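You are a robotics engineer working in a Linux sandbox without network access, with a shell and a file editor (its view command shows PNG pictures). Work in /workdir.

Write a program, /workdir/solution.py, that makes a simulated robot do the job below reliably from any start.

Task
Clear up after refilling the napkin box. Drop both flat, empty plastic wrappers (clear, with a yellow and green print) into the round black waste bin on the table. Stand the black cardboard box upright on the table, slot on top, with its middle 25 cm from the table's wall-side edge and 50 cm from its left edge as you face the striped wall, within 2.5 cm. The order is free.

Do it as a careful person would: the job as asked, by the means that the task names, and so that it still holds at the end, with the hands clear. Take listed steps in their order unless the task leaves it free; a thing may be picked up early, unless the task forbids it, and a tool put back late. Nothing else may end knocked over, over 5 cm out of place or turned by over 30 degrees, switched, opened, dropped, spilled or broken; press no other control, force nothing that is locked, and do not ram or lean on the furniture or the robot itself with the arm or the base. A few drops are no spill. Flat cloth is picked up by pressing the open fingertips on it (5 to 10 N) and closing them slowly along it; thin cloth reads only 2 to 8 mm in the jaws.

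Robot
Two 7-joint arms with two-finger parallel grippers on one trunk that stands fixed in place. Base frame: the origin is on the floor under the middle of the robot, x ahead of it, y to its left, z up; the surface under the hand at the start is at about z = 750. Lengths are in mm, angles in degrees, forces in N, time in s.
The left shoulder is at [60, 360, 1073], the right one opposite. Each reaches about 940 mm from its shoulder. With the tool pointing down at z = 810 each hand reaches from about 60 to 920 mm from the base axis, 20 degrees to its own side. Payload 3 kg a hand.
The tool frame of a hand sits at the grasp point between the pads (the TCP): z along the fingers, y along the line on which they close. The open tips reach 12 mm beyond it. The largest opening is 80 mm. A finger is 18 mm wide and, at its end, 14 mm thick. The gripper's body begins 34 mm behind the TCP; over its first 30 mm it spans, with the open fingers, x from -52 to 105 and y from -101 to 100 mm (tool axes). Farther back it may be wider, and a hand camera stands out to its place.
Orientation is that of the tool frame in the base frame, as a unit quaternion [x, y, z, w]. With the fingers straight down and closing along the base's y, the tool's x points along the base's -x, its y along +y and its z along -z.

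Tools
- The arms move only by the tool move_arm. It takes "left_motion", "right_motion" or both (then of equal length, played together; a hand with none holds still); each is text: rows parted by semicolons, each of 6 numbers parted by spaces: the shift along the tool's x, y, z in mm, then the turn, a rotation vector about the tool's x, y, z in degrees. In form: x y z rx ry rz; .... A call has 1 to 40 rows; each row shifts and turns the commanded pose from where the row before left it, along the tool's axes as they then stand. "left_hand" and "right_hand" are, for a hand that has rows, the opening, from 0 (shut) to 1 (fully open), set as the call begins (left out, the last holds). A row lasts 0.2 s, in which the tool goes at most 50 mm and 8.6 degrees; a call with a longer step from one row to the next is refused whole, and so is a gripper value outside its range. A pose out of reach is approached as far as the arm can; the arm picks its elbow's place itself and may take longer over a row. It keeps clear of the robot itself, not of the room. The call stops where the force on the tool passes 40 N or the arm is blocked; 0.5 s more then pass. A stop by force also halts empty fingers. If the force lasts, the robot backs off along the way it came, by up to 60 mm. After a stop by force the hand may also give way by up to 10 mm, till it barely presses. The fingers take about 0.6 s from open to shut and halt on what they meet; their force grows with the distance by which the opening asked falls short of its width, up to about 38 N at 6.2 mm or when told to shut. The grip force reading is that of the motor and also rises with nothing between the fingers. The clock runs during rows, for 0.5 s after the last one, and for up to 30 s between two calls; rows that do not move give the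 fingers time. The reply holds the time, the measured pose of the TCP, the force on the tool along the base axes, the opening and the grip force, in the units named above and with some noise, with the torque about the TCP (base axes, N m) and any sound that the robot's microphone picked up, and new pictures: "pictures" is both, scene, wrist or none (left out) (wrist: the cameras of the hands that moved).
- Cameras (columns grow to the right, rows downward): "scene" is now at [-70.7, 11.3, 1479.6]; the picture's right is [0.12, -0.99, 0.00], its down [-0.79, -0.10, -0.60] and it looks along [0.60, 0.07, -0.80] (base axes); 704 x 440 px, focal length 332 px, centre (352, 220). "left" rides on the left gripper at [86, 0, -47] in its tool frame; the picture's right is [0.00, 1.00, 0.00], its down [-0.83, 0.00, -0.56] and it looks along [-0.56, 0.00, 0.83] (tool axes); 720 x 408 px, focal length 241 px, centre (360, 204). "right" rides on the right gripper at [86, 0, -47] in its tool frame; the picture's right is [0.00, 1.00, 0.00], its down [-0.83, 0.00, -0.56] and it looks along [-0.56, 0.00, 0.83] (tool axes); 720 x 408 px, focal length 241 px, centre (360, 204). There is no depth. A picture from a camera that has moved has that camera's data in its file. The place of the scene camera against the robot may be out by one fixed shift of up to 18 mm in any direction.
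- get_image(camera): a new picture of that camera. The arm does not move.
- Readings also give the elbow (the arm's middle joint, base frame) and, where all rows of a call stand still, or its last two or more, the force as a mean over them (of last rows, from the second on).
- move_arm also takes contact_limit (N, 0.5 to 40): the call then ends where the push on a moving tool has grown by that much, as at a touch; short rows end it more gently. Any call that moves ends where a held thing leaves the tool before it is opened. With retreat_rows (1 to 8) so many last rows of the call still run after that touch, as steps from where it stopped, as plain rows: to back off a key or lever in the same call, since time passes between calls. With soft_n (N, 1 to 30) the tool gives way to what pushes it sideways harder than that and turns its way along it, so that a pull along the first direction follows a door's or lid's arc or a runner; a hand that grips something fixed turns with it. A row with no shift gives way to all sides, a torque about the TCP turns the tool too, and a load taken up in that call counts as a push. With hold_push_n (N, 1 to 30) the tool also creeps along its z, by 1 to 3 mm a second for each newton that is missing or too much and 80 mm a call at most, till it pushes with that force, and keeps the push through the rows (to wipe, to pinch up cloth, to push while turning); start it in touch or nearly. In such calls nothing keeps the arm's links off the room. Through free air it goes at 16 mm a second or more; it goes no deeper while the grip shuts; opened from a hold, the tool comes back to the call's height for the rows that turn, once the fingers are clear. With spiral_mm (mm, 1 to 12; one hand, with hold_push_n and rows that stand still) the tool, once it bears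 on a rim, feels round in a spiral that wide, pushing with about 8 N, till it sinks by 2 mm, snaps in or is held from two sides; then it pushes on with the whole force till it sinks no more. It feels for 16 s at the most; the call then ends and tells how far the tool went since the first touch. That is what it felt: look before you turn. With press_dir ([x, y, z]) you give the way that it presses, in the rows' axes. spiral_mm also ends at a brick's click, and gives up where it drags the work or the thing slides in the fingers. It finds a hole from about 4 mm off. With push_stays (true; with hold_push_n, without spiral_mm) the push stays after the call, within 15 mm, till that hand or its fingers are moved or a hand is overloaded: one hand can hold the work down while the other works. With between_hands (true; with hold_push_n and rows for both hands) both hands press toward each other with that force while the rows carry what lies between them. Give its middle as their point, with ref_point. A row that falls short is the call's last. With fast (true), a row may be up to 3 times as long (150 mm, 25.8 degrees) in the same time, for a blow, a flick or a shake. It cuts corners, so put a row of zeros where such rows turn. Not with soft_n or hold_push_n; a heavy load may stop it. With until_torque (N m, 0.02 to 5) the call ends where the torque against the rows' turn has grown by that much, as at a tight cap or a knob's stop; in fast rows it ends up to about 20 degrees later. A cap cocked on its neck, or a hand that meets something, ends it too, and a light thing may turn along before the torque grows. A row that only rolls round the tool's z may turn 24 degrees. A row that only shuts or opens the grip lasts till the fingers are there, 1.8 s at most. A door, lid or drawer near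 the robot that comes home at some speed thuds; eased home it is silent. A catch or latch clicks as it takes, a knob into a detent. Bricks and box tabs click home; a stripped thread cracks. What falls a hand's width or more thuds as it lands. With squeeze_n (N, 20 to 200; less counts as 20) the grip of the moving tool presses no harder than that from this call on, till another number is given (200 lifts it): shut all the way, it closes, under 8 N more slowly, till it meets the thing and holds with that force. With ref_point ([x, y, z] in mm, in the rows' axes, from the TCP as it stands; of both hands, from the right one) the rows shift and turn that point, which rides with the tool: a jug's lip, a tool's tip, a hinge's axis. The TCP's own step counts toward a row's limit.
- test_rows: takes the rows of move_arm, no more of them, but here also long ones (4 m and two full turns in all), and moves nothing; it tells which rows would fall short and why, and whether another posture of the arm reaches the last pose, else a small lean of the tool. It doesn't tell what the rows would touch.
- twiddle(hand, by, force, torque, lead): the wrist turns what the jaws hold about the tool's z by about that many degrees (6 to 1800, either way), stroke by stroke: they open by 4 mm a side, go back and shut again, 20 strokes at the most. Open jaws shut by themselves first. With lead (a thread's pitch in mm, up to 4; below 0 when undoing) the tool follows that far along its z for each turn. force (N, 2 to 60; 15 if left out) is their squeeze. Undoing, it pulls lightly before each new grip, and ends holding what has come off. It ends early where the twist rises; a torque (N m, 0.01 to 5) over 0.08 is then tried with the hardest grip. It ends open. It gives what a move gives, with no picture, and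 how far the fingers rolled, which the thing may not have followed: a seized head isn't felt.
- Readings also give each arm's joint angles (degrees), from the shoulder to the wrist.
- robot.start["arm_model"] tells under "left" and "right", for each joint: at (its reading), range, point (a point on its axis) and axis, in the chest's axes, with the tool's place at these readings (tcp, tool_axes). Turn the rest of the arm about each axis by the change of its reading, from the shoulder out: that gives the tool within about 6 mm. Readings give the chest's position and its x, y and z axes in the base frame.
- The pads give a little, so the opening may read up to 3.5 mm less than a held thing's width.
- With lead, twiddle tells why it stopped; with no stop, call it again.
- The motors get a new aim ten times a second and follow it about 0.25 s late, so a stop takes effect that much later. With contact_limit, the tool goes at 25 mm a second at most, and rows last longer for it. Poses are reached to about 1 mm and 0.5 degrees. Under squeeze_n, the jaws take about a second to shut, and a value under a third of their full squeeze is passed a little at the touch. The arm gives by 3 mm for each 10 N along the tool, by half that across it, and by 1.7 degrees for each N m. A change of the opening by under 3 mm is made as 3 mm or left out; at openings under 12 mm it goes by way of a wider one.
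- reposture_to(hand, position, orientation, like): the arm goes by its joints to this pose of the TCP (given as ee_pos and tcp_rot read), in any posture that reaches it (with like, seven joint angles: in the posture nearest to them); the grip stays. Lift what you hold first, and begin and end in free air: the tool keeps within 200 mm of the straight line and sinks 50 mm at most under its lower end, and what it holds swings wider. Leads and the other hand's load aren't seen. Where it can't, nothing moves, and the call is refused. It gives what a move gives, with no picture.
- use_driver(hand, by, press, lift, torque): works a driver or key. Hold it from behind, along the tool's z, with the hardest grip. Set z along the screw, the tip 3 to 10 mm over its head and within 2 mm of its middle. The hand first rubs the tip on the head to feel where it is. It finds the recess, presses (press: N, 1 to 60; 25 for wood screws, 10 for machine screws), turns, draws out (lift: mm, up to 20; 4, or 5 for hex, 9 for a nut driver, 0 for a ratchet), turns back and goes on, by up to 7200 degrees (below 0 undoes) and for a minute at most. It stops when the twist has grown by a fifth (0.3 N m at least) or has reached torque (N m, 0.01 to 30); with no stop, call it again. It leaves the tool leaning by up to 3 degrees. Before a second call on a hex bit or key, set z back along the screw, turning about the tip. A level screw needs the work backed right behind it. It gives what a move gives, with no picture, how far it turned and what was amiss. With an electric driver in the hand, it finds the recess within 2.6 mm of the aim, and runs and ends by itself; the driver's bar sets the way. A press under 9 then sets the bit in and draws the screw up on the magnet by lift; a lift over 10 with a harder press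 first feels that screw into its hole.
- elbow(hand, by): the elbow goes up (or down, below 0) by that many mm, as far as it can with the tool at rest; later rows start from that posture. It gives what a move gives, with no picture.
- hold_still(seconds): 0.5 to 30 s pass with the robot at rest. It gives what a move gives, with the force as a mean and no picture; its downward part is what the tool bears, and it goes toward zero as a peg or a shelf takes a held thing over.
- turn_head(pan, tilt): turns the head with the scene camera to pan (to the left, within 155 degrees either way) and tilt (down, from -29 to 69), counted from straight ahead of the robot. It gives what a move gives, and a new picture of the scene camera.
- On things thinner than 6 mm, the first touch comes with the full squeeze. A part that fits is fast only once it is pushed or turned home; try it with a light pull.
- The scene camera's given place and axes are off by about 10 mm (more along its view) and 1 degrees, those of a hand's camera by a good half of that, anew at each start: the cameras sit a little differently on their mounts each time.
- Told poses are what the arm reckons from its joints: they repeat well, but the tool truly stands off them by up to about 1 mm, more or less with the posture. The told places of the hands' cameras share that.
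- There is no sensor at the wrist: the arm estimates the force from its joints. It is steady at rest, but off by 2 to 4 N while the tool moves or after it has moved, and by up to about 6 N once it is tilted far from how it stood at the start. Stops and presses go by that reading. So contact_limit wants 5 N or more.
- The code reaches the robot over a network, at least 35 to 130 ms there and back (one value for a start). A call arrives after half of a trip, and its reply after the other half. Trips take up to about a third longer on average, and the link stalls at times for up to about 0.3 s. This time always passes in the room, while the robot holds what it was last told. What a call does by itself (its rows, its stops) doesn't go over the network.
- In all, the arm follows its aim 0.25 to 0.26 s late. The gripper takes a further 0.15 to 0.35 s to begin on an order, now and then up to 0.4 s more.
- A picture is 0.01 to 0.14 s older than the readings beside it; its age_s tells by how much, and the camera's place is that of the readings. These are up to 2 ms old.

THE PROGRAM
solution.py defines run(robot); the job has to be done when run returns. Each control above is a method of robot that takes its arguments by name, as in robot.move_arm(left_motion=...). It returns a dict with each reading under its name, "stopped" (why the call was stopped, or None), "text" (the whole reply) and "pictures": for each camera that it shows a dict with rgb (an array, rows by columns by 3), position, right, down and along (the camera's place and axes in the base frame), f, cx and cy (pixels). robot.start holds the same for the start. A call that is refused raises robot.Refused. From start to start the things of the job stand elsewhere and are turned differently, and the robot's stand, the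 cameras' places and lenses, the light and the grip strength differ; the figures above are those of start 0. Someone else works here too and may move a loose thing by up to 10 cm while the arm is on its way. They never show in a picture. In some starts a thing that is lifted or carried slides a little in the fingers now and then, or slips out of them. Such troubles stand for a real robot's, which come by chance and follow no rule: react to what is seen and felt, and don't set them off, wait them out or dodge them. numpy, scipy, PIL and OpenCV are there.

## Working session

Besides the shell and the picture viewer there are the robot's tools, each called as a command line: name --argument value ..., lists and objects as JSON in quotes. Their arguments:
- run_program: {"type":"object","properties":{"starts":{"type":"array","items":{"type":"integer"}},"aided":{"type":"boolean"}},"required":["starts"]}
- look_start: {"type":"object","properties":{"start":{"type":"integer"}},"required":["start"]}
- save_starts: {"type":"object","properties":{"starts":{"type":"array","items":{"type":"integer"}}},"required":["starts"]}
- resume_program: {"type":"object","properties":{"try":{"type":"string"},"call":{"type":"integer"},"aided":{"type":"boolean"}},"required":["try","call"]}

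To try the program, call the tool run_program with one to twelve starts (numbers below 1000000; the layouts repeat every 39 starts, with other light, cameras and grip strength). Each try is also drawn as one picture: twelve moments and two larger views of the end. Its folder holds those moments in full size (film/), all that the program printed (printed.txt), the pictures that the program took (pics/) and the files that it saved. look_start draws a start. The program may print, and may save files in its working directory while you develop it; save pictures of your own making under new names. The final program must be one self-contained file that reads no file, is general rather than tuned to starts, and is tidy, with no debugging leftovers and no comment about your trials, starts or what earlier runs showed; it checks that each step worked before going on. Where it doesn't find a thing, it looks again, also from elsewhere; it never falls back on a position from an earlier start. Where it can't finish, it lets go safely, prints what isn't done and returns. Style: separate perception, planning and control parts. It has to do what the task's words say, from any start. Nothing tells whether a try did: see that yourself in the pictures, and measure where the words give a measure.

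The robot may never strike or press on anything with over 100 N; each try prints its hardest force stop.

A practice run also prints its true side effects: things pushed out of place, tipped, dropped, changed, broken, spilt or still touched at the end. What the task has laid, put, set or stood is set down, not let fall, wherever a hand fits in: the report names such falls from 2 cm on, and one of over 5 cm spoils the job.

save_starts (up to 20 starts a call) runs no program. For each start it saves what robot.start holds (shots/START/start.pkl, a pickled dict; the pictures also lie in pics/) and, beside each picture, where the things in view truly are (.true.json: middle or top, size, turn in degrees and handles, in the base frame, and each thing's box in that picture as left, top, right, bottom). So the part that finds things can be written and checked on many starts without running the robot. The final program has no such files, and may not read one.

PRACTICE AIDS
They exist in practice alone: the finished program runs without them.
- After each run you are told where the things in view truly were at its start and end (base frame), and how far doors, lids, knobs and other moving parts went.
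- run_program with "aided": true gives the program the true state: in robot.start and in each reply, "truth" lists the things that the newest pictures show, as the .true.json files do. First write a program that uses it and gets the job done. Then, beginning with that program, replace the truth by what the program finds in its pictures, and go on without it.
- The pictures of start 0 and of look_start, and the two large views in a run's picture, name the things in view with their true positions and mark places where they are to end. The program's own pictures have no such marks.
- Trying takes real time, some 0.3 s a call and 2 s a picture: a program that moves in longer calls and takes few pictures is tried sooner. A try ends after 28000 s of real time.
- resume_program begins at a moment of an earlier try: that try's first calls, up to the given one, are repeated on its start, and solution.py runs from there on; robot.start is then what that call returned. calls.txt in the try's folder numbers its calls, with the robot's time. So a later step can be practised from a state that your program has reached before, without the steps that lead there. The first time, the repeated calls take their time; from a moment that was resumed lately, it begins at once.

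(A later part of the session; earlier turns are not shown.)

```bash
cd /workdir && ls . src dev exp && cat dev/build.sh && wc -l src/* && cat src/1_head.py src/4_control.py
```

```text
.:
dev
exp
pics
runs
shots
solution.py
src
start0
view

dev:
avgbox.py
base.py
build.sh
lib.py
ortho.py
p0.py
pinches.sh
plog.py
plog.sh
probes.py
res.py
runlib.py
sheet.py
t1.py
t10.py
t11.py
t12.py
t13.py
t14.py
t15.py
t16.py
t2.py
t3.py
t4.py
t5.py
t6.py
t7.py
t8.py
t9.py
tail.py

exp:
base.py
e1.py
e10.py
e11.py
e12.py
e13.py
e14.py
e15.py
e16.py
e17.py
e18.py
e19.py
e2.py
e20.py
e21.py
e22.py
e3.py
e4.py
e5.py
e6.py
e7.py
e8.py
e9.py
probe.py
trial.py

src:
1_head.py
2_perception.py
3_planning.py
4_control.py
5_job.py
#!/bin/bash
cd /workdir
if [ "$1" = final ]; then cat src/*.py > solution.py; else cat src/*.py dev/tail.py $1 > solution.py; fi
python3 -c "import ast;ast.parse(open('solution.py').read())"
  139 src/1_head.py
  431 src/2_perception.py
  206 src/3_planning.py
  145 src/4_control.py
  304 src/5_job.py
 1225 total
"""Clear the table: the two wrappers into the waste bin, the slotted box onto its place.

The left hand does the work; the right one stands aside and watches the bin.
Lengths are in mm, angles in degrees, forces in N, all in the base frame.
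"""
from collections import Counter
from dataclasses import dataclass
from functools import partial
from itertools import combinations, product

import cv2
import numpy as np
from scipy import ndimage, optimize
from scipy.spatial.transform import Rotation

# The job
FROM_WALL_EDGE = 250.0
FROM_LEFT_EDGE = 500.0
PLACE_TOLERANCE = 25.0

# The things
TABLE_Z = 750.0
TABLE_DEPTH, TABLE_WIDTH = 770.0, 1260.0
BOX_HALF = np.array([89.0, 64.0])
BOX_TOP = TABLE_Z + 82.0
SLOT_MIDDLE, SLOT_HALF = np.array([-2.0, 1.0]), np.array([42.0, 15.0])
BIN_TOP = TABLE_Z + 265.0
BIN_RADIUS, BIN_MOUTH_RADIUS, BIN_FOOT_RADIUS = 122.0, 113.0, 90.0
FILM_Z = TABLE_Z + 7.0
PRINT_AREA = 165.0 * 76.0
PRINT_TO_MIDDLE = 42.0
FLOWERS_Z, FLOWERS_TOP = TABLE_Z + 155.0, TABLE_Z + 240.0
FLOWERS_RADIUS, POT_RADIUS = 95.0, 65.0

# The robot
SHOULDERS = {"left": np.array([60.0, 360.0, 1073.0]), "right": np.array([60.0, -360.0, 1073.0])}
FULL_OPENING = 80.0
TIP_LENGTH, TIP_THICKNESS = 12.0, 14.0
CAMERA_IN_TOOL = np.array([86.0, 0.0, -47.0])
CAMERA_AXES_IN_TOOL = np.array([[0.0, -0.83, -0.56], [1.0, 0.0, 0.0], [0.0, -0.56, 0.83]])
DOWN = np.array([0.0, 0.0, -1.0])


def turn2(degrees):
    c, s = np.cos(np.radians(degrees)), np.sin(np.radians(degrees))
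    return np.array([[c, -s], [s, c]])


def heading(vector):
    return float(np.degrees(np.arctan2(vector[1], vector[0])))


def wrapped(degrees, period=360.0):
    return (degrees + period / 2) % period - period / 2


def distance(a, b):
    return float(np.linalg.norm(np.asarray(a)[:2] - np.asarray(b)[:2]))


def at_height(xy, z):
    xy = np.asarray(xy, float)[..., :2]
    return np.concatenate([xy, np.full(xy.shape[:-1] + (1,), float(z))], -1)


@dataclass
class Pose:
    """A place of the TCP. At yaw 0 the jaws close along y; a lean tips the fingers toward the yaw."""
    position: np.ndarray
    rotation: Rotation

    @staticmethod
    def down(position, yaw=0.0, lean=0.0):
        return Pose(np.array(position, float), Rotation.from_euler("ZY", [yaw, 180.0 - lean], degrees=True))

    def at(self, xy=None, z=None):
        return Pose(at_height(self.position if xy is None else xy, self.position[2] if z is None else z), self.rotation)

    def raised(self, by):
        return self.at(z=self.position[2] + by)

    def points(self, local):
        return self.position + self.rotation.apply(local)

    def toward(self, other, share):
        turn = (self.rotation.inv() * other.rotation).as_rotvec()
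        return Pose(self.position + share * (other.position - self.position), self.rotation * Rotation.from_rotvec(share * turn))

    def way_to(self, other):
        """How far it is to other, a degree of turn counting as 3 mm."""
        return max(np.linalg.norm(other.position - self.position), 3.0 * np.degrees((self.rotation.inv() * other.rotation).magnitude()))


@dataclass
class Table:
    corner: np.ndarray  # where the wall-side edge meets the left edge
    yaw: float

    def point(self, from_wall, from_left):
        return self.corner - turn2(self.yaw) @ [from_wall, from_left]

    def inset(self, xy):
        """How far points lie inside the nearest edge (below 0: off the table)."""
        local = (self.corner - np.asarray(xy)[..., :2]) @ turn2(self.yaw)
        return np.minimum(local, [TABLE_DEPTH, TABLE_WIDTH] - local).min(-1)

    @property
    def goal(self):
        return self.point(FROM_WALL_EDGE, FROM_LEFT_EDGE)


@dataclass
class Box:
    xy: np.ndarray
    yaw: float  # of the long axis, away from the end flap

    def point(self, local):
        return self.xy + np.asarray(local, float) @ turn2(self.yaw).T


@dataclass
class Wrapper:
    xy: np.ndarray
    print_xy: np.ndarray
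    area: float


@dataclass
class Layout:
    """What was last seen."""
    table: Table = None
    box: Box = None
    bin: np.ndarray = None
    flowers: np.ndarray = None
    wrappers: tuple = ()


class Trouble(Exception):
    """A step did not work out."""


# ======================================================================================
# Control
# ======================================================================================

class Body:
    """The robot's controls, in terms of poses in the base frame."""
    MAX_ROWS, MAX_STRIDE, MAX_TURN = 40, 48.0, 8.2
    MIN_PACE, MAX_PACE = 1.5, 30.0
    STILL = np.zeros(6)

    def __init__(self, robot):
        self.robot = robot
        self.reading = robot.start
        self.pace = self.MIN_PACE  # of creep, in mm a row
        self.mounts = {camera: Mount() for camera in ("scene", "left", "right")}

    def pose(self, hand):
        return Pose(np.array(self.reading[f"{hand}_ee_pos"], float), Rotation.from_quat(self.reading[f"{hand}_tcp_rot"]))

    def gap(self, hand):
        return float(self.reading[f"{hand}_finger_gap"])

    def is_at(self, hand, pose, within):
        return np.linalg.norm(self.pose(hand).position - pose.position) <= within

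    def view(self, camera, reading=None):
        """A camera's picture out of a reading, or a new one."""
        picture = (reading or self.robot.get_image(camera=camera))["pictures"][camera]
        return View(picture, self.mounts[camera], None if camera == "scene" else self.gap(camera))

    def turn_head(self, pan, tilt):
        return self.view("scene", self.robot.turn_head(pan=pan, tilt=tilt))

    def _rows(self, hand, poses, stride):
        here, rows = self.pose(hand), []
        for pose in poses:
            shift, turn = pose.position - here.position, (here.rotation.inv() * pose.rotation).as_rotvec(degrees=True)
            count = max(1, int(np.ceil(max(np.linalg.norm(shift) / stride, np.linalg.norm(turn) / self.MAX_TURN))))
            for k in range(count):
                axes = here.rotation * Rotation.from_rotvec(turn * k / count, degrees=True)
                rows.append(np.r_[axes.inv().apply(shift), turn] / count)
            here = pose
        return rows

    def _play(self, hand, rows, opening=None, **options):
        """Runs rows; tells why they were stopped, or None."""
        if opening is not None:
            options[f"{hand}_hand"] = float(np.clip(opening / FULL_OPENING, 0.0, 1.0))
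        for first_row in range(0, len(rows), self.MAX_ROWS):
            text = "; ".join(" ".join(f"{value:.3f}" for value in row) for row in rows[first_row:first_row + self.MAX_ROWS])
            try:
                self.reading = self.robot.move_arm(**{f"{hand}_motion": text}, **options)
            except self.robot.Refused as refusal:
                raise Trouble(f"a move was refused ({refusal})") from refusal
            if self.reading["stopped"]:
                break
        return self.reading["stopped"]

    def move(self, hand, *poses, stride=MAX_STRIDE, rest=0, **options):
        """Goes through poses, stride mm a row, and stands still for rest rows."""
        return self._play(hand, self._rows(hand, poses, stride) + [self.STILL] * rest, **options)

    def grip(self, hand, opening, rows=3, **options):
        return self._play(hand, [self.STILL] * rows, opening, **options)

    def open(self, hand):
        for _ in range(4):
            self.grip(hand, FULL_OPENING, rows=6, squeeze_n=200.0)
            if self.gap(hand) > FULL_OPENING - 10.0:
                return
        raise Trouble(f"the {hand} hand does not open")

    def reach(self, hand, *poses, within=15.0, **options):
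        """Goes through poses and makes sure that the hand arrives."""
        stopped = self.move(hand, *poses, **options)
        if not stopped and not self.is_at(hand, poses[-1], within):
            stopped = self.move(hand, poses[-1], **options)
        if stopped or not self.is_at(hand, poses[-1], within):
            raise Trouble(f"the {hand} hand did not get to its place ({stopped or 'out of reach'})")

    def travel(self, hand, pose, **options):
        """Goes to pose over the top of everything on the table, and comes to rest there."""
        here = self.pose(hand)
        way = [here.at(z=TRAVEL_Z)] if here.position[2] < TRAVEL_Z - 40.0 else []
        way += [pose.at(z=TRAVEL_Z)] if pose.position[2] < TRAVEL_Z - 40.0 else []
        self.reach(hand, *way, pose, rest=3, **options)

    def feel(self, hand, pose, force=5.0, stride=2.0, **options):
        """Goes slowly toward pose; tells whether a touch ended the move."""
        return bool(self.move(hand, pose, stride=stride, contact_limit=force, **options))

    def creep(self, hand, pose, patience, within=5.0, while_=lambda: True):
        """Goes to pose no faster than the hand follows, for film can drag on it; tells whether it got there.

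        It gives up after so many calls in a row (patience) that have not gained 5 mm."""
        best, idle = np.inf, 0
        while while_() and idle <= patience:
            here = self.pose(hand)
            way = here.way_to(pose)
            if way <= within:
                return True
            best, idle = (way, 0) if way < best - 5.0 else (best, idle + 1)
            reach = min(way, self.pace * (6 if self.pace < self.MAX_PACE else 20))
            step = here.toward(pose, reach / way)
            guard = {"contact_limit": 15.0} if self.pace <= 5.0 else {}
            stopped = self.move(hand, step, stride=self.pace, **guard)
            lags = stopped or not self.is_at(hand, step, 3.0 + 0.05 * reach)
            self.pace = self.MIN_PACE if lags else min(2.0 * self.pace, self.MAX_PACE)
        return False

    def touch_down(self, hand, pose, patience):
        """Lowers the fingertips onto the table at pose; tells whether they got there."""
        self.move(hand, pose.raised(24.0), stride=8.0)
        for _ in range(patience):
            if self.feel(hand, pose.raised(-8.0)) and self.is_at(hand, pose, 9.0):
                return True
        return False

    def close_to(self, hand, opening, patience, push=None):
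        """Closes the jaws gently, pressing them on the table if a push is given; tells whether they got there."""
        press = {"hold_push_n": push, "press_dir": self.pose(hand).rotation.inv().apply(DOWN).tolist()} if push else {}
        if push:
            self.grip(hand, None, **press)
        best, idle = self.gap(hand), 0
        while self.gap(hand) > opening + 4.0 and idle <= patience:
            self.grip(hand, opening, rows=3 if idle == 0 else 10, squeeze_n=20.0, **press)
            best, idle = (self.gap(hand), 0) if self.gap(hand) < best - 1.0 else (best, idle + 1)
        self.pace = self.MIN_PACE
        return self.gap(hand) <= opening + 4.0

    def work_free(self, hand, pulls=300):
        """Gets a hand that sticks to the film off it: lets go, then draws it straight up, gently at first."""
        above = self.pose(hand).at(z=TABLE_Z + 110.0)
        if self.pose(hand).position[2] >= above.position[2]:
            return
        for _ in range(8):
            if self.gap(hand) < PINCH_OPENING - 4.0:
                self.grip(hand, PINCH_OPENING, rows=8, squeeze_n=200.0)
        for pull in range(pulls):
            if self.creep(hand, above, patience=6 if pull == 0 else 0):
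                return
            self.move(hand, self.pose(hand).raised(40.0), stride=8.0 if pull < 20 else 40.0, rest=10)
        raise Trouble(f"the {hand} hand is stuck")
```

```bash
cd /workdir && cat src/5_job.py && cat exp/e22.py && cat exp/e13.py
```

```text
# ======================================================================================
# The job
# ======================================================================================

def first(*options):
    """The first of the options that is not None; those that are functions are called in turn."""
    for option in options:
        value = option() if callable(option) else option
        if value is not None:
            return value
    return None


class Lookout:
    """Takes the cameras to where they see the things, and keeps the layout up to date."""
    HEAD_POSES = ((5.0, 50.0), (25.0, 55.0), (-20.0, 50.0), (0.0, 65.0))
    OVERVIEWS = (Pose.down((500.0, 30.0, 1270.0), -10.0, -22.0), Pose.down((600.0, 400.0, 1230.0), 0.0, -22.0))
    TURNED_VIEWS = (Pose.down((600.0, 150.0, 1130.0), -80.0, -15.0), Pose.down((620.0, 330.0, 1130.0), 70.0, -15.0))
    FURTHER_VIEWS = (Pose.down((730.0, 330.0, 1150.0), 0.0, -10.0), Pose.down((400.0, 500.0, 1230.0), 0.0, -30.0),
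                     Pose.down((400.0, 100.0, 1230.0), -30.0, -30.0), Pose.down((640.0, 0.0, 1200.0), -30.0, -5.0))

    def __init__(self, body, layout):
        self.body, self.layout = body, layout
        self.watch_offset = np.zeros(2)  # from what the right camera makes of the bin to what the left one does

    def look_from(self, pose):
        self.body.travel("left", pose, opening=FULL_OPENING, within=40.0)
        return self.body.view("left")

    def post_watch(self):
        """Finds the bin with the head's camera and takes the right hand aside, looking at it."""
        self.layout.bin = first(find_bin(self.body.view("scene")),
                                *(lambda head=head: find_bin(self.body.turn_head(*head)) for head in self.HEAD_POSES))
        if self.layout.bin is None:
            raise Trouble("the waste bin was not found")
        self.body.travel("right", watch_pose(self.layout.bin), opening=FULL_OPENING)

    def measure_table(self):
        """Learns how the left camera sits, then where the table's edges are; gives the views taken."""
        views = [self.look_from(pose) for pose in self.OVERVIEWS[:1] + self.TURNED_VIEWS + self.OVERVIEWS[1:]]
        for pose in self.FURTHER_VIEWS + (None,):
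            fitted = fit_mount(views)
            if not fitted:
                self.body.mounts["left"].error = np.zeros(6)
            self.layout.table = find_table(views)
            if pose is None or fitted and self.layout.table is not None:
                break
            views.append(self.look_from(pose))
        if self.layout.table is None:
            raise Trouble("the table's edges were not found")
        return views

    def survey(self, wrappers_expected):
        """Renews the layout from the left hand's views, with further ones while something is missing."""
        layout = self.layout
        if layout.bin is None:
            self.post_watch()
        views = self.measure_table() if layout.table is None else [self.look_from(pose) for pose in self.OVERVIEWS]
        self.place_bin(views[0])
        layout.flowers = first(find_flowers(views[0], layout.table), layout.flowers)
        for pose in self.FURTHER_VIEWS + (None,):
            layout.box = self.box_in(views)
            layout.wrappers = merged([find_wrappers(view, layout.table, layout.bin) for view in views])
            if pose is None or layout.box is not None and len(layout.wrappers) >= wrappers_expected:
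                break
            views.append(self.look_from(pose))
        if layout.box is None:
            raise Trouble("the box was not found")

    def place_bin(self, view):
        watch = self.body.view("right")
        watched = first(find_bin(watch, self.layout.bin, 180.0), lambda: find_bin(watch))
        seen = find_bin(view, self.layout.bin, 180.0) if watched is None else find_bin(view, watched, 40.0)
        if seen is not None and watched is not None:
            self.watch_offset = seen - watched
        self.layout.bin = first(seen, watched, self.layout.bin)

    def watch_bin(self):
        """Renews the bin's place from the right hand's camera."""
        seen = find_bin(self.body.view("right"), self.layout.bin - self.watch_offset, 150.0)
        if seen is not None:
            self.layout.bin = seen + self.watch_offset
        return self.layout.bin

    def box_in(self, views):
        """The box, from the view that is the most nearly over it."""
        known = first(self.layout.box, *(lambda view=view: find_box(view) for view in views))
        if known is None:
            return None
        views = sorted(views, key=lambda view: distance(view.position, known.xy))
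        return first(*(lambda view=view: find_box(view, known.xy, 30.0, [known.yaw]) for view in views[:2]),
                     *(lambda view=view: find_box(view) for view in views))

    def height_in_bin(self):
        """Looks into the bin with the right hand: how high the topmost wrapper lies, or None."""
        target, views = at_height(self.layout.bin, BIN_TOP), []
        for side in (-45.0, 45.0):
            self.body.travel("right", viewpoint("right", target + [0.0, side, 0.0], 260.0, 0.0), within=40.0)
            views.append(self.body.view("right"))
        self.body.travel("right", watch_pose(self.layout.bin))
        return print_in_bin(views, self.layout.bin)


class Job:
    WRAPPERS = 2
    ROUNDS = 16
    AIM = 10.0  # the box is slid again while it is farther than this from its place

    def __init__(self, robot):
        self.body = Body(robot)
        self.layout = Layout()
        self.lookout = Lookout(self.body, self.layout)
        self.dropped = 0
        self.bin_checked = True
        self.failures = Counter()
        self.slides = 0
        self.pushes = 0
        self.picked_at = None

    # ---- the box

    def box_error(self):
        return distance(self.layout.box.xy, self.layout.table.goal)

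    def hover_over_slot(self):
        """Brings the fingers over the slot, following the box if it has been moved."""
        body, layout = self.body, self.layout
        for _ in range(4):
            hold, route = plan_slide(layout)
            body.travel("left", hold.pose(layout.box).raised(150.0), opening=hold.entering)
            for height in (60.0, None):
                box = find_box(body.view("left"), layout.box.xy, 20.0, [layout.box.yaw])
                if box is None or distance(box.xy, layout.box.xy) > 15.0 or abs(wrapped(box.yaw - layout.box.yaw)) > 8.0:
                    break
                layout.box = box
                if height is None:
                    return hold, [box.xy] + route[1:]
                body.reach("left", hold.pose(box).raised(height), stride=24.0, rest=3)
            target = at_height(layout.box.xy, BOX_TOP)
            view = self.lookout.look_from(viewpoint("left", target, 380.0, bearing("left", target)))
            layout.box = self.lookout.box_in([view])
            if layout.box is None:
                raise Trouble("the box is no longer where it was")
            self.lookout.watch_bin()
        raise Trouble("the box could not be approached")

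    def slide_box(self):
        body, layout = self.body, self.layout
        self.slides += 1
        hold, route = self.hover_over_slot()
        yaw, pose = layout.box.yaw, hold.pose(layout.box)
        body.reach("left", pose.raised(22.0), stride=20.0, within=2.5)
        if body.feel("left", pose) and body.pose("left").position[2] > SLOT_Z + 4.0:
            raise Trouble("the fingers did not go into the slot")
        if not box_is_at(body.view("left"), layout.box):
            raise Trouble("the box is not round the fingers")
        layout.box = Box(route[-1], yaw)
        body.grip("left", hold.sliding, rows=2)
        body.reach("left", *(hold.pose(Box(xy, yaw)) for xy in route[1:]), stride=14.0, within=4.0)
        if hold.sliding > hold.entering:
            nudges = [layout.box.point(SLOT_PLAY * way) for way in ((1, 0), (0, 1), (-1, 0), (0, -1), (0, 0))]
            body.reach("left", *(hold.pose(Box(xy, yaw)) for xy in nudges), stride=3.0, within=4.0)
        body.grip("left", hold.entering, rows=2)
        body.reach("left", body.pose("left").raised(40.0), stride=10.0)

    # ---- the wrappers

    def hover_over_wrapper(self, wrapper):
        """Brings the open fingers over the wrapper, following it if it has been moved."""
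        body, layout = self.body, self.layout
        for look in range(4):
            pose = plan_pinch(wrapper, layout, self.failures["pinch"])
            body.travel("left", pose.raised(150.0), opening=PINCH_OPENING)
            seen = find_wrappers(body.view("left"), layout.table, layout.bin)
            again = min(seen, key=lambda other: distance(other.print_xy, wrapper.print_xy), default=None)
            if again is None or distance(again.print_xy, wrapper.print_xy) > 160.0:
                raise Trouble("a wrapper is no longer where it was")
            if distance(again.print_xy, wrapper.print_xy) < 20.0 + 10.0 * look:
                return pose, wrapper
            wrapper = again
        raise Trouble("a wrapper could not be approached")

    def pinch(self, pose):
        """Presses the fingertips on the film, draws up a fold, shuts on it clear of the table and lifts it."""
        body, attempt = self.body, self.failures["pinch"]
        patience = 4 + 4 * attempt
        self.failures["pinch"] += 1
        body.reach("left", pose.raised(70.0), within=10.0)
        if body.touch_down("left", pose, patience):
            body.close_to("left", FOLD_OPENING, patience, push=(4.5, 6.0, 5.0)[attempt % 3])
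            body.feel("left", body.pose("left").raised(6.0), force=15.0)
        if not (body.close_to("left", 0.0, patience)
                and body.creep("left", pose.at(z=TRAVEL_Z), patience, within=30.0, while_=self.holds_film)):
            raise Trouble("the fingers did not get hold of a wrapper")
        self.failures["pinch"] = 0
        self.picked_at = pose

    def holds_film(self):
        return 0.7 < self.body.gap("left") < 12.0

    def carry(self, *poses, within=30.0):
        for pose in poses:
            if not self.body.creep("left", pose, patience=20, within=within, while_=self.holds_film):
                raise Trouble("the hand did not get over the bin" if self.holds_film() else "a wrapper slipped out of the jaws")

    def carry_to_bin(self, held):
        """Brings the wrapper over the bin's mouth, following the bin if it has been moved."""
        body = self.body
        for _ in range(6):
            aimed = self.lookout.watch_bin()
            release = plan_release(aimed, held)
            self.carry(body.pose("left").at(z=TRAVEL_Z), *carry_route(body.pose("left"), over(release), self.layout))
            if distance(self.lookout.watch_bin(), aimed) < 15.0:
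                self.carry(release.raised(45.0), within=8.0)
                if distance(self.lookout.watch_bin(), aimed) < 20.0:
                    return release
        raise Trouble("the bin does not stay in its place")

    def bin_wrapper(self, wrapper):
        body = self.body
        pose, wrapper = self.hover_over_wrapper(wrapper)
        self.pinch(pose)
        self.bin_checked = False
        release = self.carry_to_bin(held=0.8 * pose.rotation.inv().apply(at_height(wrapper.xy - pose.position[:2], 0.0)))
        body.feel("left", release, stride=4.0)
        body.open("left")
        self.dropped += 1
        body.reach("left", release.raised(45.0), over(release), stride=20.0, within=40.0)

    def push_into_bin(self):
        """Pokes down a wrapper that has lodged in the bin's mouth."""
        self.pushes += 1
        release = plan_release(self.layout.bin, np.zeros(3))
        self.body.travel("left", over(release), opening=0.0, within=40.0)
        self.body.reach("left", release.raised(70.0), stride=20.0)
        self.body.feel("left", release, stride=4.0)
        self.body.reach("left", release.raised(45.0), over(release), stride=20.0, within=40.0)

    # ---- the whole

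    def open_steps(self):
        """Looks the table over; gives what is left to do, by name, the most pressing first."""
        layout, steps = self.layout, {}
        self.lookout.survey(self.WRAPPERS - self.dropped)
        if not self.bin_checked:
            height = self.lookout.height_in_bin()
            if height is None and self.dropped:
                self.dropped = 0
                self.lookout.survey(self.WRAPPERS)
            self.bin_checked = height is None or height < BIN_TOP - 40.0
            if not self.bin_checked and self.pushes < 3:
                steps["bin"] = self.push_into_bin
        blocking = [wrapper for wrapper in layout.wrappers if in_the_way(wrapper, layout.box, layout.table.goal)]
        if blocking:
            steps["wrapper in the way"] = partial(self.bin_wrapper, blocking[0])
        if self.box_error() > (self.AIM if self.slides < 4 else PLACE_TOLERANCE - 7.0):
            steps["box"] = self.slide_box
        for wrapper in sorted(layout.wrappers, key=lambda wrapper: wrapper.xy[0]):
            steps[f"wrapper near {np.round(wrapper.xy, -2)}"] = partial(self.bin_wrapper, wrapper)
        return steps

    def let_go(self):
        """Lays down what the left hand holds and takes it clear."""
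        body = self.body
        body.work_free("left")
        if self.holds_film() and self.picked_at is not None:
            body.travel("left", self.picked_at.raised(45.0))
        if body.gap("left") < 12.0:
            body.open("left")
        here = body.pose("left")
        body.move("left", here.at(z=max(here.position[2], TRAVEL_Z)), stride=24.0)

    def undone(self):
        layout = self.layout
        if layout.table is None or layout.box is None or self.box_error() > PLACE_TOLERANCE:
            yield "the box is not on its place"
        if layout.wrappers or self.dropped < self.WRAPPERS or not self.bin_checked:
            yield "not both wrappers are known to be in the bin"

    def do(self):
        for _ in range(self.ROUNDS):
            name = "survey"
            try:
                steps = self.open_steps()
                if not steps:
                    break
                name = min(steps, key=lambda name: self.failures[name] // 2)
                steps[name]()
            except Trouble as trouble:
                print(f"Trouble ({name}): {trouble}")
                self.failures[name] += 1
                try:
                    self.let_go()
                except Trouble as worse:
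                    print("Giving up:", worse)
                    break
        undone = list(self.undone())
        print("Not done: " + "; ".join(undone) if undone else "Done.")


def run(robot):
    Job(robot).do()
def _s(st):
    st=st or ''
    return 'B' if 'blocked' in st else 'L' if 'left the' in st else 'T' if 'changed' in st else '!!'+st.split(' at ')[-1][:4] if 'limit' in st else ''
def run(robot):
    robot=_Spy(robot); b=Body(robot); out=[]; t=_time.time()
    for k in range(14):
        t0=b.reading['t']; t1=_time.time()
        st=b.move('left',b.pose('left').raised(6),stride=1.0,rest=25,opening=0.0,squeeze_n=20.0)
        out.append('z%.1f/g%.1f(%.0f/%.0f)%s'%(b.pose('left').position[2],b.gap('left'),b.reading['t']-t0,_time.time()-t1,_s(st)))
        if b.pose('left').position[2]>790: break
    print(*out)
    out=[]
    for k in range(6):
        t1=_time.time(); st=b.move('left',b.pose('left').raised(30),stride=5.0,contact_limit=15)
        out.append('z%.1f/g%.1f(%.0f)%s'%(b.pose('left').position[2],b.gap('left'),_time.time()-t1,_s(st)))
    print(*out)

_wrap(Body,'touch_down',lambda j,r:r); _wrap(Body,'close_to',lambda j,r:r); _wrap(Body,'creep',lambda j,r:r); _wrap(Body,'work_free')
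```

```bash
cd /workdir && cat src/3_planning.py && cat dev/tail.py && cat dev/plog.py
```

```text
# ======================================================================================
# Planning
# ======================================================================================

TRAVEL_Z = BIN_TOP + 110.0  # the hand and a hanging wrapper pass over everything
SLOT_Z = BOX_TOP - 2.0      # of the TCP, with the fingertips in the slot
SLOT_PLAY = np.array([3.0, 8.0])  # of the spread fingers, along the slot and across it
HOOK_PULL = 120.0
PINCH_OPENING, FOLD_OPENING = 64.0, 26.0


def block(xs, ys, zs):
    return np.array(list(product(xs, ys, zs)), float)


HAND_BODY = np.vstack([
    block((-52, 0, 35), (-101, -50, 0, 50, 100), (-34, -85, -135)),  # the gripper
    block((70, 105), (-20, 20), (-30, -80)),                         # its camera
    block((-55, 0, 55), (-55, 0, 55), (-190, -270))])                # the wrist
FINGERS = block((-10, 10), (-56, 56), (TIP_LENGTH, -15))


def bearing(hand, xy):
    return heading(np.asarray(xy)[:2] - SHOULDERS[hand][:2])


def strain(hand, pose, nearest=290.0):
    """By how much the wrist lies too near to its shoulder or too far from it for an easy posture."""
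    axis = pose.rotation.apply([0.0, 0.0, 1.0])
    back = SHOULDERS[hand] - pose.points([0.0, 0.0, -207.0])
    offset = back - axis * (back @ axis)
    span = np.linalg.norm(back - 88.0 * offset / np.linalg.norm(offset))
    return max(nearest - span, span - 685.0, 0.0)


def clearance(points, layout, box_counts=True):
    """The least distance from points to the bin, the flowers and the box."""
    xy, z = points[:, :2], points[:, 2]
    gaps = [np.full(len(z), 200.0)]
    if layout.bin is not None:
        radius = np.interp(z, [TABLE_Z, BIN_TOP - 60.0, BIN_TOP - 40.0], [BIN_FOOT_RADIUS, BIN_RADIUS - 6.0, BIN_RADIUS + 18.0])
        gaps.append(np.maximum(np.linalg.norm(xy - layout.bin, axis=1) - radius, z - BIN_TOP))
    if layout.flowers is not None:
        radius = np.where(z > BOX_TOP + 10.0, FLOWERS_RADIUS, POT_RADIUS)
        gaps.append(np.maximum(np.linalg.norm(xy - layout.flowers, axis=1) - radius, z - FLOWERS_TOP))
    if layout.box is not None and box_counts:
        gaps.append(np.maximum((np.abs((xy - layout.box.xy) @ turn2(layout.box.yaw)) - BOX_HALF).max(1), z - BOX_TOP))
    return float(np.min(gaps))


def column(pose, top=TRAVEL_Z):
    """The points that the hand passes on its way straight down to pose."""
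    points = pose.points(np.vstack([HAND_BODY, FINGERS]))
    return np.vstack([points + [0.0, 0.0, up] for up in np.arange(0.0, max(top - pose.position[2], 1.0), 40.0)])


def viewpoint(hand, target, height, yaw, leans=range(-35, 16, 5), off_axis=22.0):
    """A pose in easy reach from which the hand's camera, that high over target, has it clear of the fingers."""
    def pose_for(lean):
        eye = at_height(target[:2] - turn2(yaw) @ [height * np.tan(np.radians(lean + off_axis)), 0.0], target[2] + height)
        return Pose.down(eye - Pose.down(np.zeros(3), yaw, lean).points(CAMERA_IN_TOOL), yaw, lean)

    return pose_for(min(leans, key=lambda lean: strain(hand, pose_for(lean)) + 0.2 * abs(lean + off_axis - 5.0)))


def watch_pose(bin_xy):
    """Where the right hand has the bin in view and leaves room for the left one."""
    place = np.array([np.clip(bin_xy[0], 400.0, 600.0), bin_xy[1] - 330.0, BIN_TOP + 290.0])
    return Pose.down(place, heading(bin_xy - place[:2]), 5.0)


def length(route):
    return float(np.linalg.norm(np.diff(route, axis=0), axis=1).sum())


def along(route, spacing=25.0):
    return np.vstack([np.linspace(a, b, 2 + int(distance(a, b) / spacing)) for a, b in zip(route, route[1:])])


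def in_the_way(wrapper, box, goal):
    return np.linalg.norm(along([box.xy, goal]) - wrapper.xy, axis=1).min() < 150.0


@dataclass
class SlotHold:
    """A way to slide the box by its slot. Nothing is squeezed, for the card would crack."""
    offset: np.ndarray  # of the TCP from the box's middle, in the box's axes
    turn: float
    lean: float
    entering: float  # the opening on the way in
    sliding: float

    @staticmethod
    def spread(turn):
        """Both fingers in the slot, spread along it: the box follows in any direction."""
        return SlotHold(SLOT_MIDDLE, turn, 0.0, 28.0, 48.0)

    @staticmethod
    def hook(end, side, turn, lean):
        """One finger at an end of the slot: it draws the box that way, out of a tight place."""
        return SlotHold(SLOT_MIDDLE + [22.0 * end, side * (70.0 + TIP_THICKNESS) / 2], turn, lean, 70.0, 70.0)

    def pose(self, box):
        return Pose.down(at_height(box.point(self.offset), SLOT_Z), box.yaw + self.turn, self.lean)

    def awkwardness(self, box, layout):
        pose = self.pose(box)
        twisted = not -110.0 < wrapped(box.yaw + self.turn - bearing("left", box.xy)) < 95.0
        return (1000.0 * twisted + 8.0 * max(0.0, strain("left", pose) - 48.0) + abs(self.lean)
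                + 12.0 * max(0.0, 25.0 - clearance(column(pose), layout, box_counts=False)))


def route_cost(route, hold, box, layout):
    """The length of a route of the box's middle, and more for coming near to things or to an edge."""
    outline = box.point(block((-1, -0.5, 0, 0.5, 1), (-1, 0, 1), (0,))[:, :2] * BOX_HALF)
    load = np.vstack([at_height(outline, BOX_TOP), hold.pose(box).points(HAND_BODY)])
    stops = along(route)
    room = np.array([clearance(load + at_height(stop - box.xy, 0.0), layout, box_counts=False) for stop in stops])
    film = min((np.linalg.norm(stops - wrapper.xy, axis=1).min() for wrapper in layout.wrappers), default=np.inf)
    edge = layout.table.inset(stops)
    strained = max(strain("left", hold.pose(Box(stop, box.yaw))) for stop in stops)
    return (length(route) + 3.0 * np.maximum(0.0, 35.0 - room).sum() + 3.0 * max(0.0, 175.0 - film)
            + 20.0 * max(0.0, min(edge[0], 90.0) - edge.min()) + 8.0 * max(0.0, strained - 48.0))


def plan_slide_home(box, layout):
    """(cost, hold, route) for sliding box all the way to the goal."""
    goal = layout.table.goal
    cost, hold = min(((hold.awkwardness(box, layout) + hold.awkwardness(Box(goal, box.yaw), layout), hold)
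                      for hold in map(SlotHold.spread, (-90.0, 90.0))), key=lambda plan: plan[0])
    middle, across = (box.xy + goal) / 2, turn2(heading(goal - box.xy)) @ [0.0, 1.0]
    bends = [middle + across * out for out in (-200.0, -120.0, -60.0, 60.0, 120.0, 200.0)]
    bends += [np.array([box.xy[0], goal[1]]), np.array([goal[0], box.xy[1]])]
    routes = [[box.xy, goal]] + [[box.xy, bend, goal] for bend in bends]
    return min(((cost + route_cost(route, hold, box, layout), hold, route) for route in routes), key=lambda plan: plan[0])


def plan_slide(layout):
    """The hold and the route of the box's middle: to the goal, or first to where there is room for that."""
    box = layout.box
    plans = [plan_slide_home(box, layout)]
    for end in (1, -1) if plans[0][1].awkwardness(box, layout) > 30.0 else ():
        drawn = Box(box.point([end * HOOK_PULL, 0.0]), box.yaw)
        hooks = [SlotHold.hook(end, *choice) for choice in product((1, -1), (0.0, 180.0), (0.0, -10.0, -20.0, 10.0))]
        cost, hold = min(((hold.awkwardness(box, layout) + hold.awkwardness(drawn, layout), hold) for hold in hooks),
                         key=lambda plan: plan[0])
        route = [box.xy, drawn.xy]
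        onward = plan_slide_home(drawn, layout)[0] - distance(drawn.xy, layout.table.goal) + distance(box.xy, layout.table.goal)
        plans.append((cost + route_cost(route, hold, box, layout) - HOOK_PULL + onward, hold, route))
    _, hold, route = min(plans, key=lambda plan: plan[0])
    if clearance(column(hold.pose(box)), layout, box_counts=False) < -10.0:
        raise Trouble("there is no room for the hand at the box")
    return hold, route


def plan_pinch(wrapper, layout, attempt=0):
    """The pose of the left hand with its fingertips on the wrapper; each attempt takes it another way."""
    aim, plans = wrapper.xy + (0.0, 0.6, 0.3, 1.0)[attempt % 4] * (wrapper.print_xy - wrapper.xy), []
    for offset, turn, lean in product(lattice(45.0, 15.0).reshape(-1, 2), (0, -30, 30, -60, 60, -90), (0, -8, -16, -24, -32, 10)):
        xy = aim + offset
        pose = Pose.down(at_height(xy, TABLE_Z + TIP_LENGTH), bearing("left", xy) + turn, lean)
        cost = (np.linalg.norm(offset) + abs(lean) + 0.2 * abs(turn + 30.0 * (attempt % 3))
                + strain("left", pose) + 0.7 * strain("left", pose, nearest=335.0))
        plans.append((cost, pose))
    best = (np.inf, None)
    for cost, pose in sorted(plans, key=lambda plan: plan[0]):
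        if cost >= min(best[0], 250.0):
            break
        room = min(clearance(column(pose), layout), layout.table.inset(pose.points(FINGERS)).min())
        if room > 5.0:
            best = min(best, (cost + 3.0 * max(0.0, 35.0 - room), pose), key=lambda plan: plan[0])
    if best[1] is None:
        raise Trouble("there is no room for the hand at a wrapper")
    return best[1]


def plan_release(bin_xy, held):
    """The lowest pose over the bin that has the point held (tool frame) over the middle of its mouth."""
    def pose_for(lean):
        pose = Pose.down(np.zeros(3), bearing("left", bin_xy), lean)
        return pose.at(bin_xy - pose.points(held)[:2], BIN_TOP + 20.0 - pose.points(HAND_BODY)[:, 2].min())

    return pose_for(min(range(-20, 61, 5), key=lambda lean: abs(lean) + 2.0 * strain("left", pose_for(lean))))


def carry_route(start, end, layout):
    """The poses from start to end, by a bend if that keeps the load from passing over the box or the flowers."""
    def cost(bend):
        route = [start.position[:2], bend, end.position[:2]]
        stops = along(route)
        near = sum(max(0.0, 210.0 - np.linalg.norm(stops - thing, axis=1).min())
                   for thing in (layout.box.xy, layout.flowers) if thing is not None)
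        return length(route) + 2.0 * near + 2.0 * max(0.0, 200.0 - layout.table.inset(bend))

    middle = (start.position[:2] + end.position[:2]) / 2
    bend = min((middle + [out, 0.0] for out in np.arange(-200.0, 101.0, 25.0)), key=cost)
    return start.toward(end, 0.5).at(bend, TRAVEL_Z), end


def over(pose, hand="left"):
    """A pose at travel height over pose, drawn in toward the shoulder as far as its reach asks."""
    high = pose.at(z=max(TRAVEL_Z, pose.position[2]))
    inward = turn2(bearing(hand, pose.position)) @ [-10.0, 0.0]
    return min((high.at(high.position[:2] + k * inward) for k in range(12)), key=lambda p: strain(hand, p) > 15.0)


# ---------------- development hooks ----------------
import time as _time, pickle as _pickle
def _log(*a):
    with open('log.txt','a') as f: print(*a,file=f)
np.set_printoptions(precision=1,suppress=True,linewidth=250)
_truth={}
class _Spy:
    def __init__(s,r): s._r=r; s.start=r.start; s.Refused=r.Refused; s.n=0; s.note(r.start)
    def note(s,rep):
        for t in rep.get('truth') or []:
            old=_truth.get(t['name'])
            if old and 'centre' in t and 'napkin'!=t['name'][-6:] and np.linalg.norm(np.subtract(old['centre'],t['centre']))>3: _log('      TRUTH',t['name'],t['centre'],t.get('yaw',''),t.get('tilt',''),t.get('foot_top_z',t.get('top_z','')))
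            if not old or 'centre' not in t or np.linalg.norm(np.subtract(old['centre'],t['centre']))>3: _truth[t['name']]=t
    def __getattr__(s,name):
        f=getattr(s._r,name)
        def call(**kw):
            s.n+=1; rep=f(**kw)
            h='right' if 'right_motion' in kw else 'left'
            o={k:v for k,v in kw.items() if 'motion' not in k and k!='press_dir'}
            if name=='move_arm':
                st=rep['stopped']
                _log(f"  {s.n} t{rep['t']} {h}",rep[h+'_ee_pos'],'F',rep[h+'_ft_force'],'gap',rep[h+'_finger_gap'],'G',rep[h+'_grasp_force'],'q46',rep[h+'_joint angles'][3:6],o,(st or '')[:110],[l for l in rep['text'].split('\n') if 'sound' in l or 'heard' in l or 'short' in l or 'reach' in l] or '')
            else: _log(f"  {s.n} {name}",o)
            s.note(rep); return rep
        return call
def _wrap(cls,name,after=None):
    f=getattr(cls,name)
    def g(self,*a,**k):
        _log('>',name); t=_time.process_time()
        try: r=f(self,*a,**k)
        except Trouble as e: _log('!',name,e); raise
        _log('<',name,'cpu %.1f'%(_time.process_time()-t),after(self,r) if after else ''); return r
    setattr(cls,name,g)
def _lay(j,r):
    L=j.layout
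    return f"goal {L.table and L.table.goal} yaw {L.table and round(L.table.yaw,2)} box {L.box and (L.box.xy,round(float(L.box.yaw),1))} bin {L.bin} off {j.watch_offset} fl {L.flowers} wr {[(w.xy,int(w.area)) for w in L.wrappers]}".replace('array','')
_wrap(Lookout,'survey',_lay); _wrap(Lookout,'measure_table',lambda j,r:np.round(j.body.mounts['left'].error,2).tolist())
_wrap(Job,'hover_over_slot',lambda j,r:(r,j.layout.box)); _wrap(Job,'slide_box'); _wrap(Job,'pinch'); _wrap(Job,'bin_wrapper'); _wrap(Job,'push_into_bin')
_wrap(Job,'hover_over_wrapper',lambda j,r:r[1]); _wrap(Lookout,'watch_bin',lambda j,r:j.layout.bin); _wrap(Lookout,'height_in_bin',lambda j,r:r)
_run=run
def run(robot):
    _run(_Spy(robot))
import re,sys
for run in sys.argv[1:]:
    print('==',run); inside=False; line=''
    for l in open(f'runs/{run}/log.txt'):
        if l.startswith('> pinch'): inside=True; line=''
        if l.startswith('> survey') or l.startswith('< pinch'):
            if inside: print(line+(' OK' if l.startswith('<') else ''))
            inside=False
        if not inside: continue
        m=re.match(r"\s+(\d+) t([\d.]+) left \[(.*?)\] F \[(.*?)\] gap ([\d.]+) (?:G ([\d.-]+))?.*?(\{.*\})(.*)",l)
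        if l.startswith('> ') and not l.startswith('> pinch'): line+=' |'+l[2]+' '
        if l.startswith('! pinch'): line+=' FAIL '
        if m:
            n,t,p,F,g,G,o,st=m.groups(); p=[float(v) for v in p.split(',')]; F=[float(v) for v in F.split(',')]
            s='B' if 'blocked' in st else 'L' if 'left the' in st else 'T' if 'changed' in st else '!!' if 'limit' in st else ''
            if not line: line=f'@{n} [{p[0]:.0f},{p[1]:.0f}]'
            elif 'left_hand' in o: line+=f'{float(g):.0f}'+(f'({G})' if G and float(G)>1.5 else '')+s+' '
            else: line+=f'z{p[2]:.1f}'+(f'F{F[2]:.0f}' if 'hold_push' in o else '')+s+' '
```

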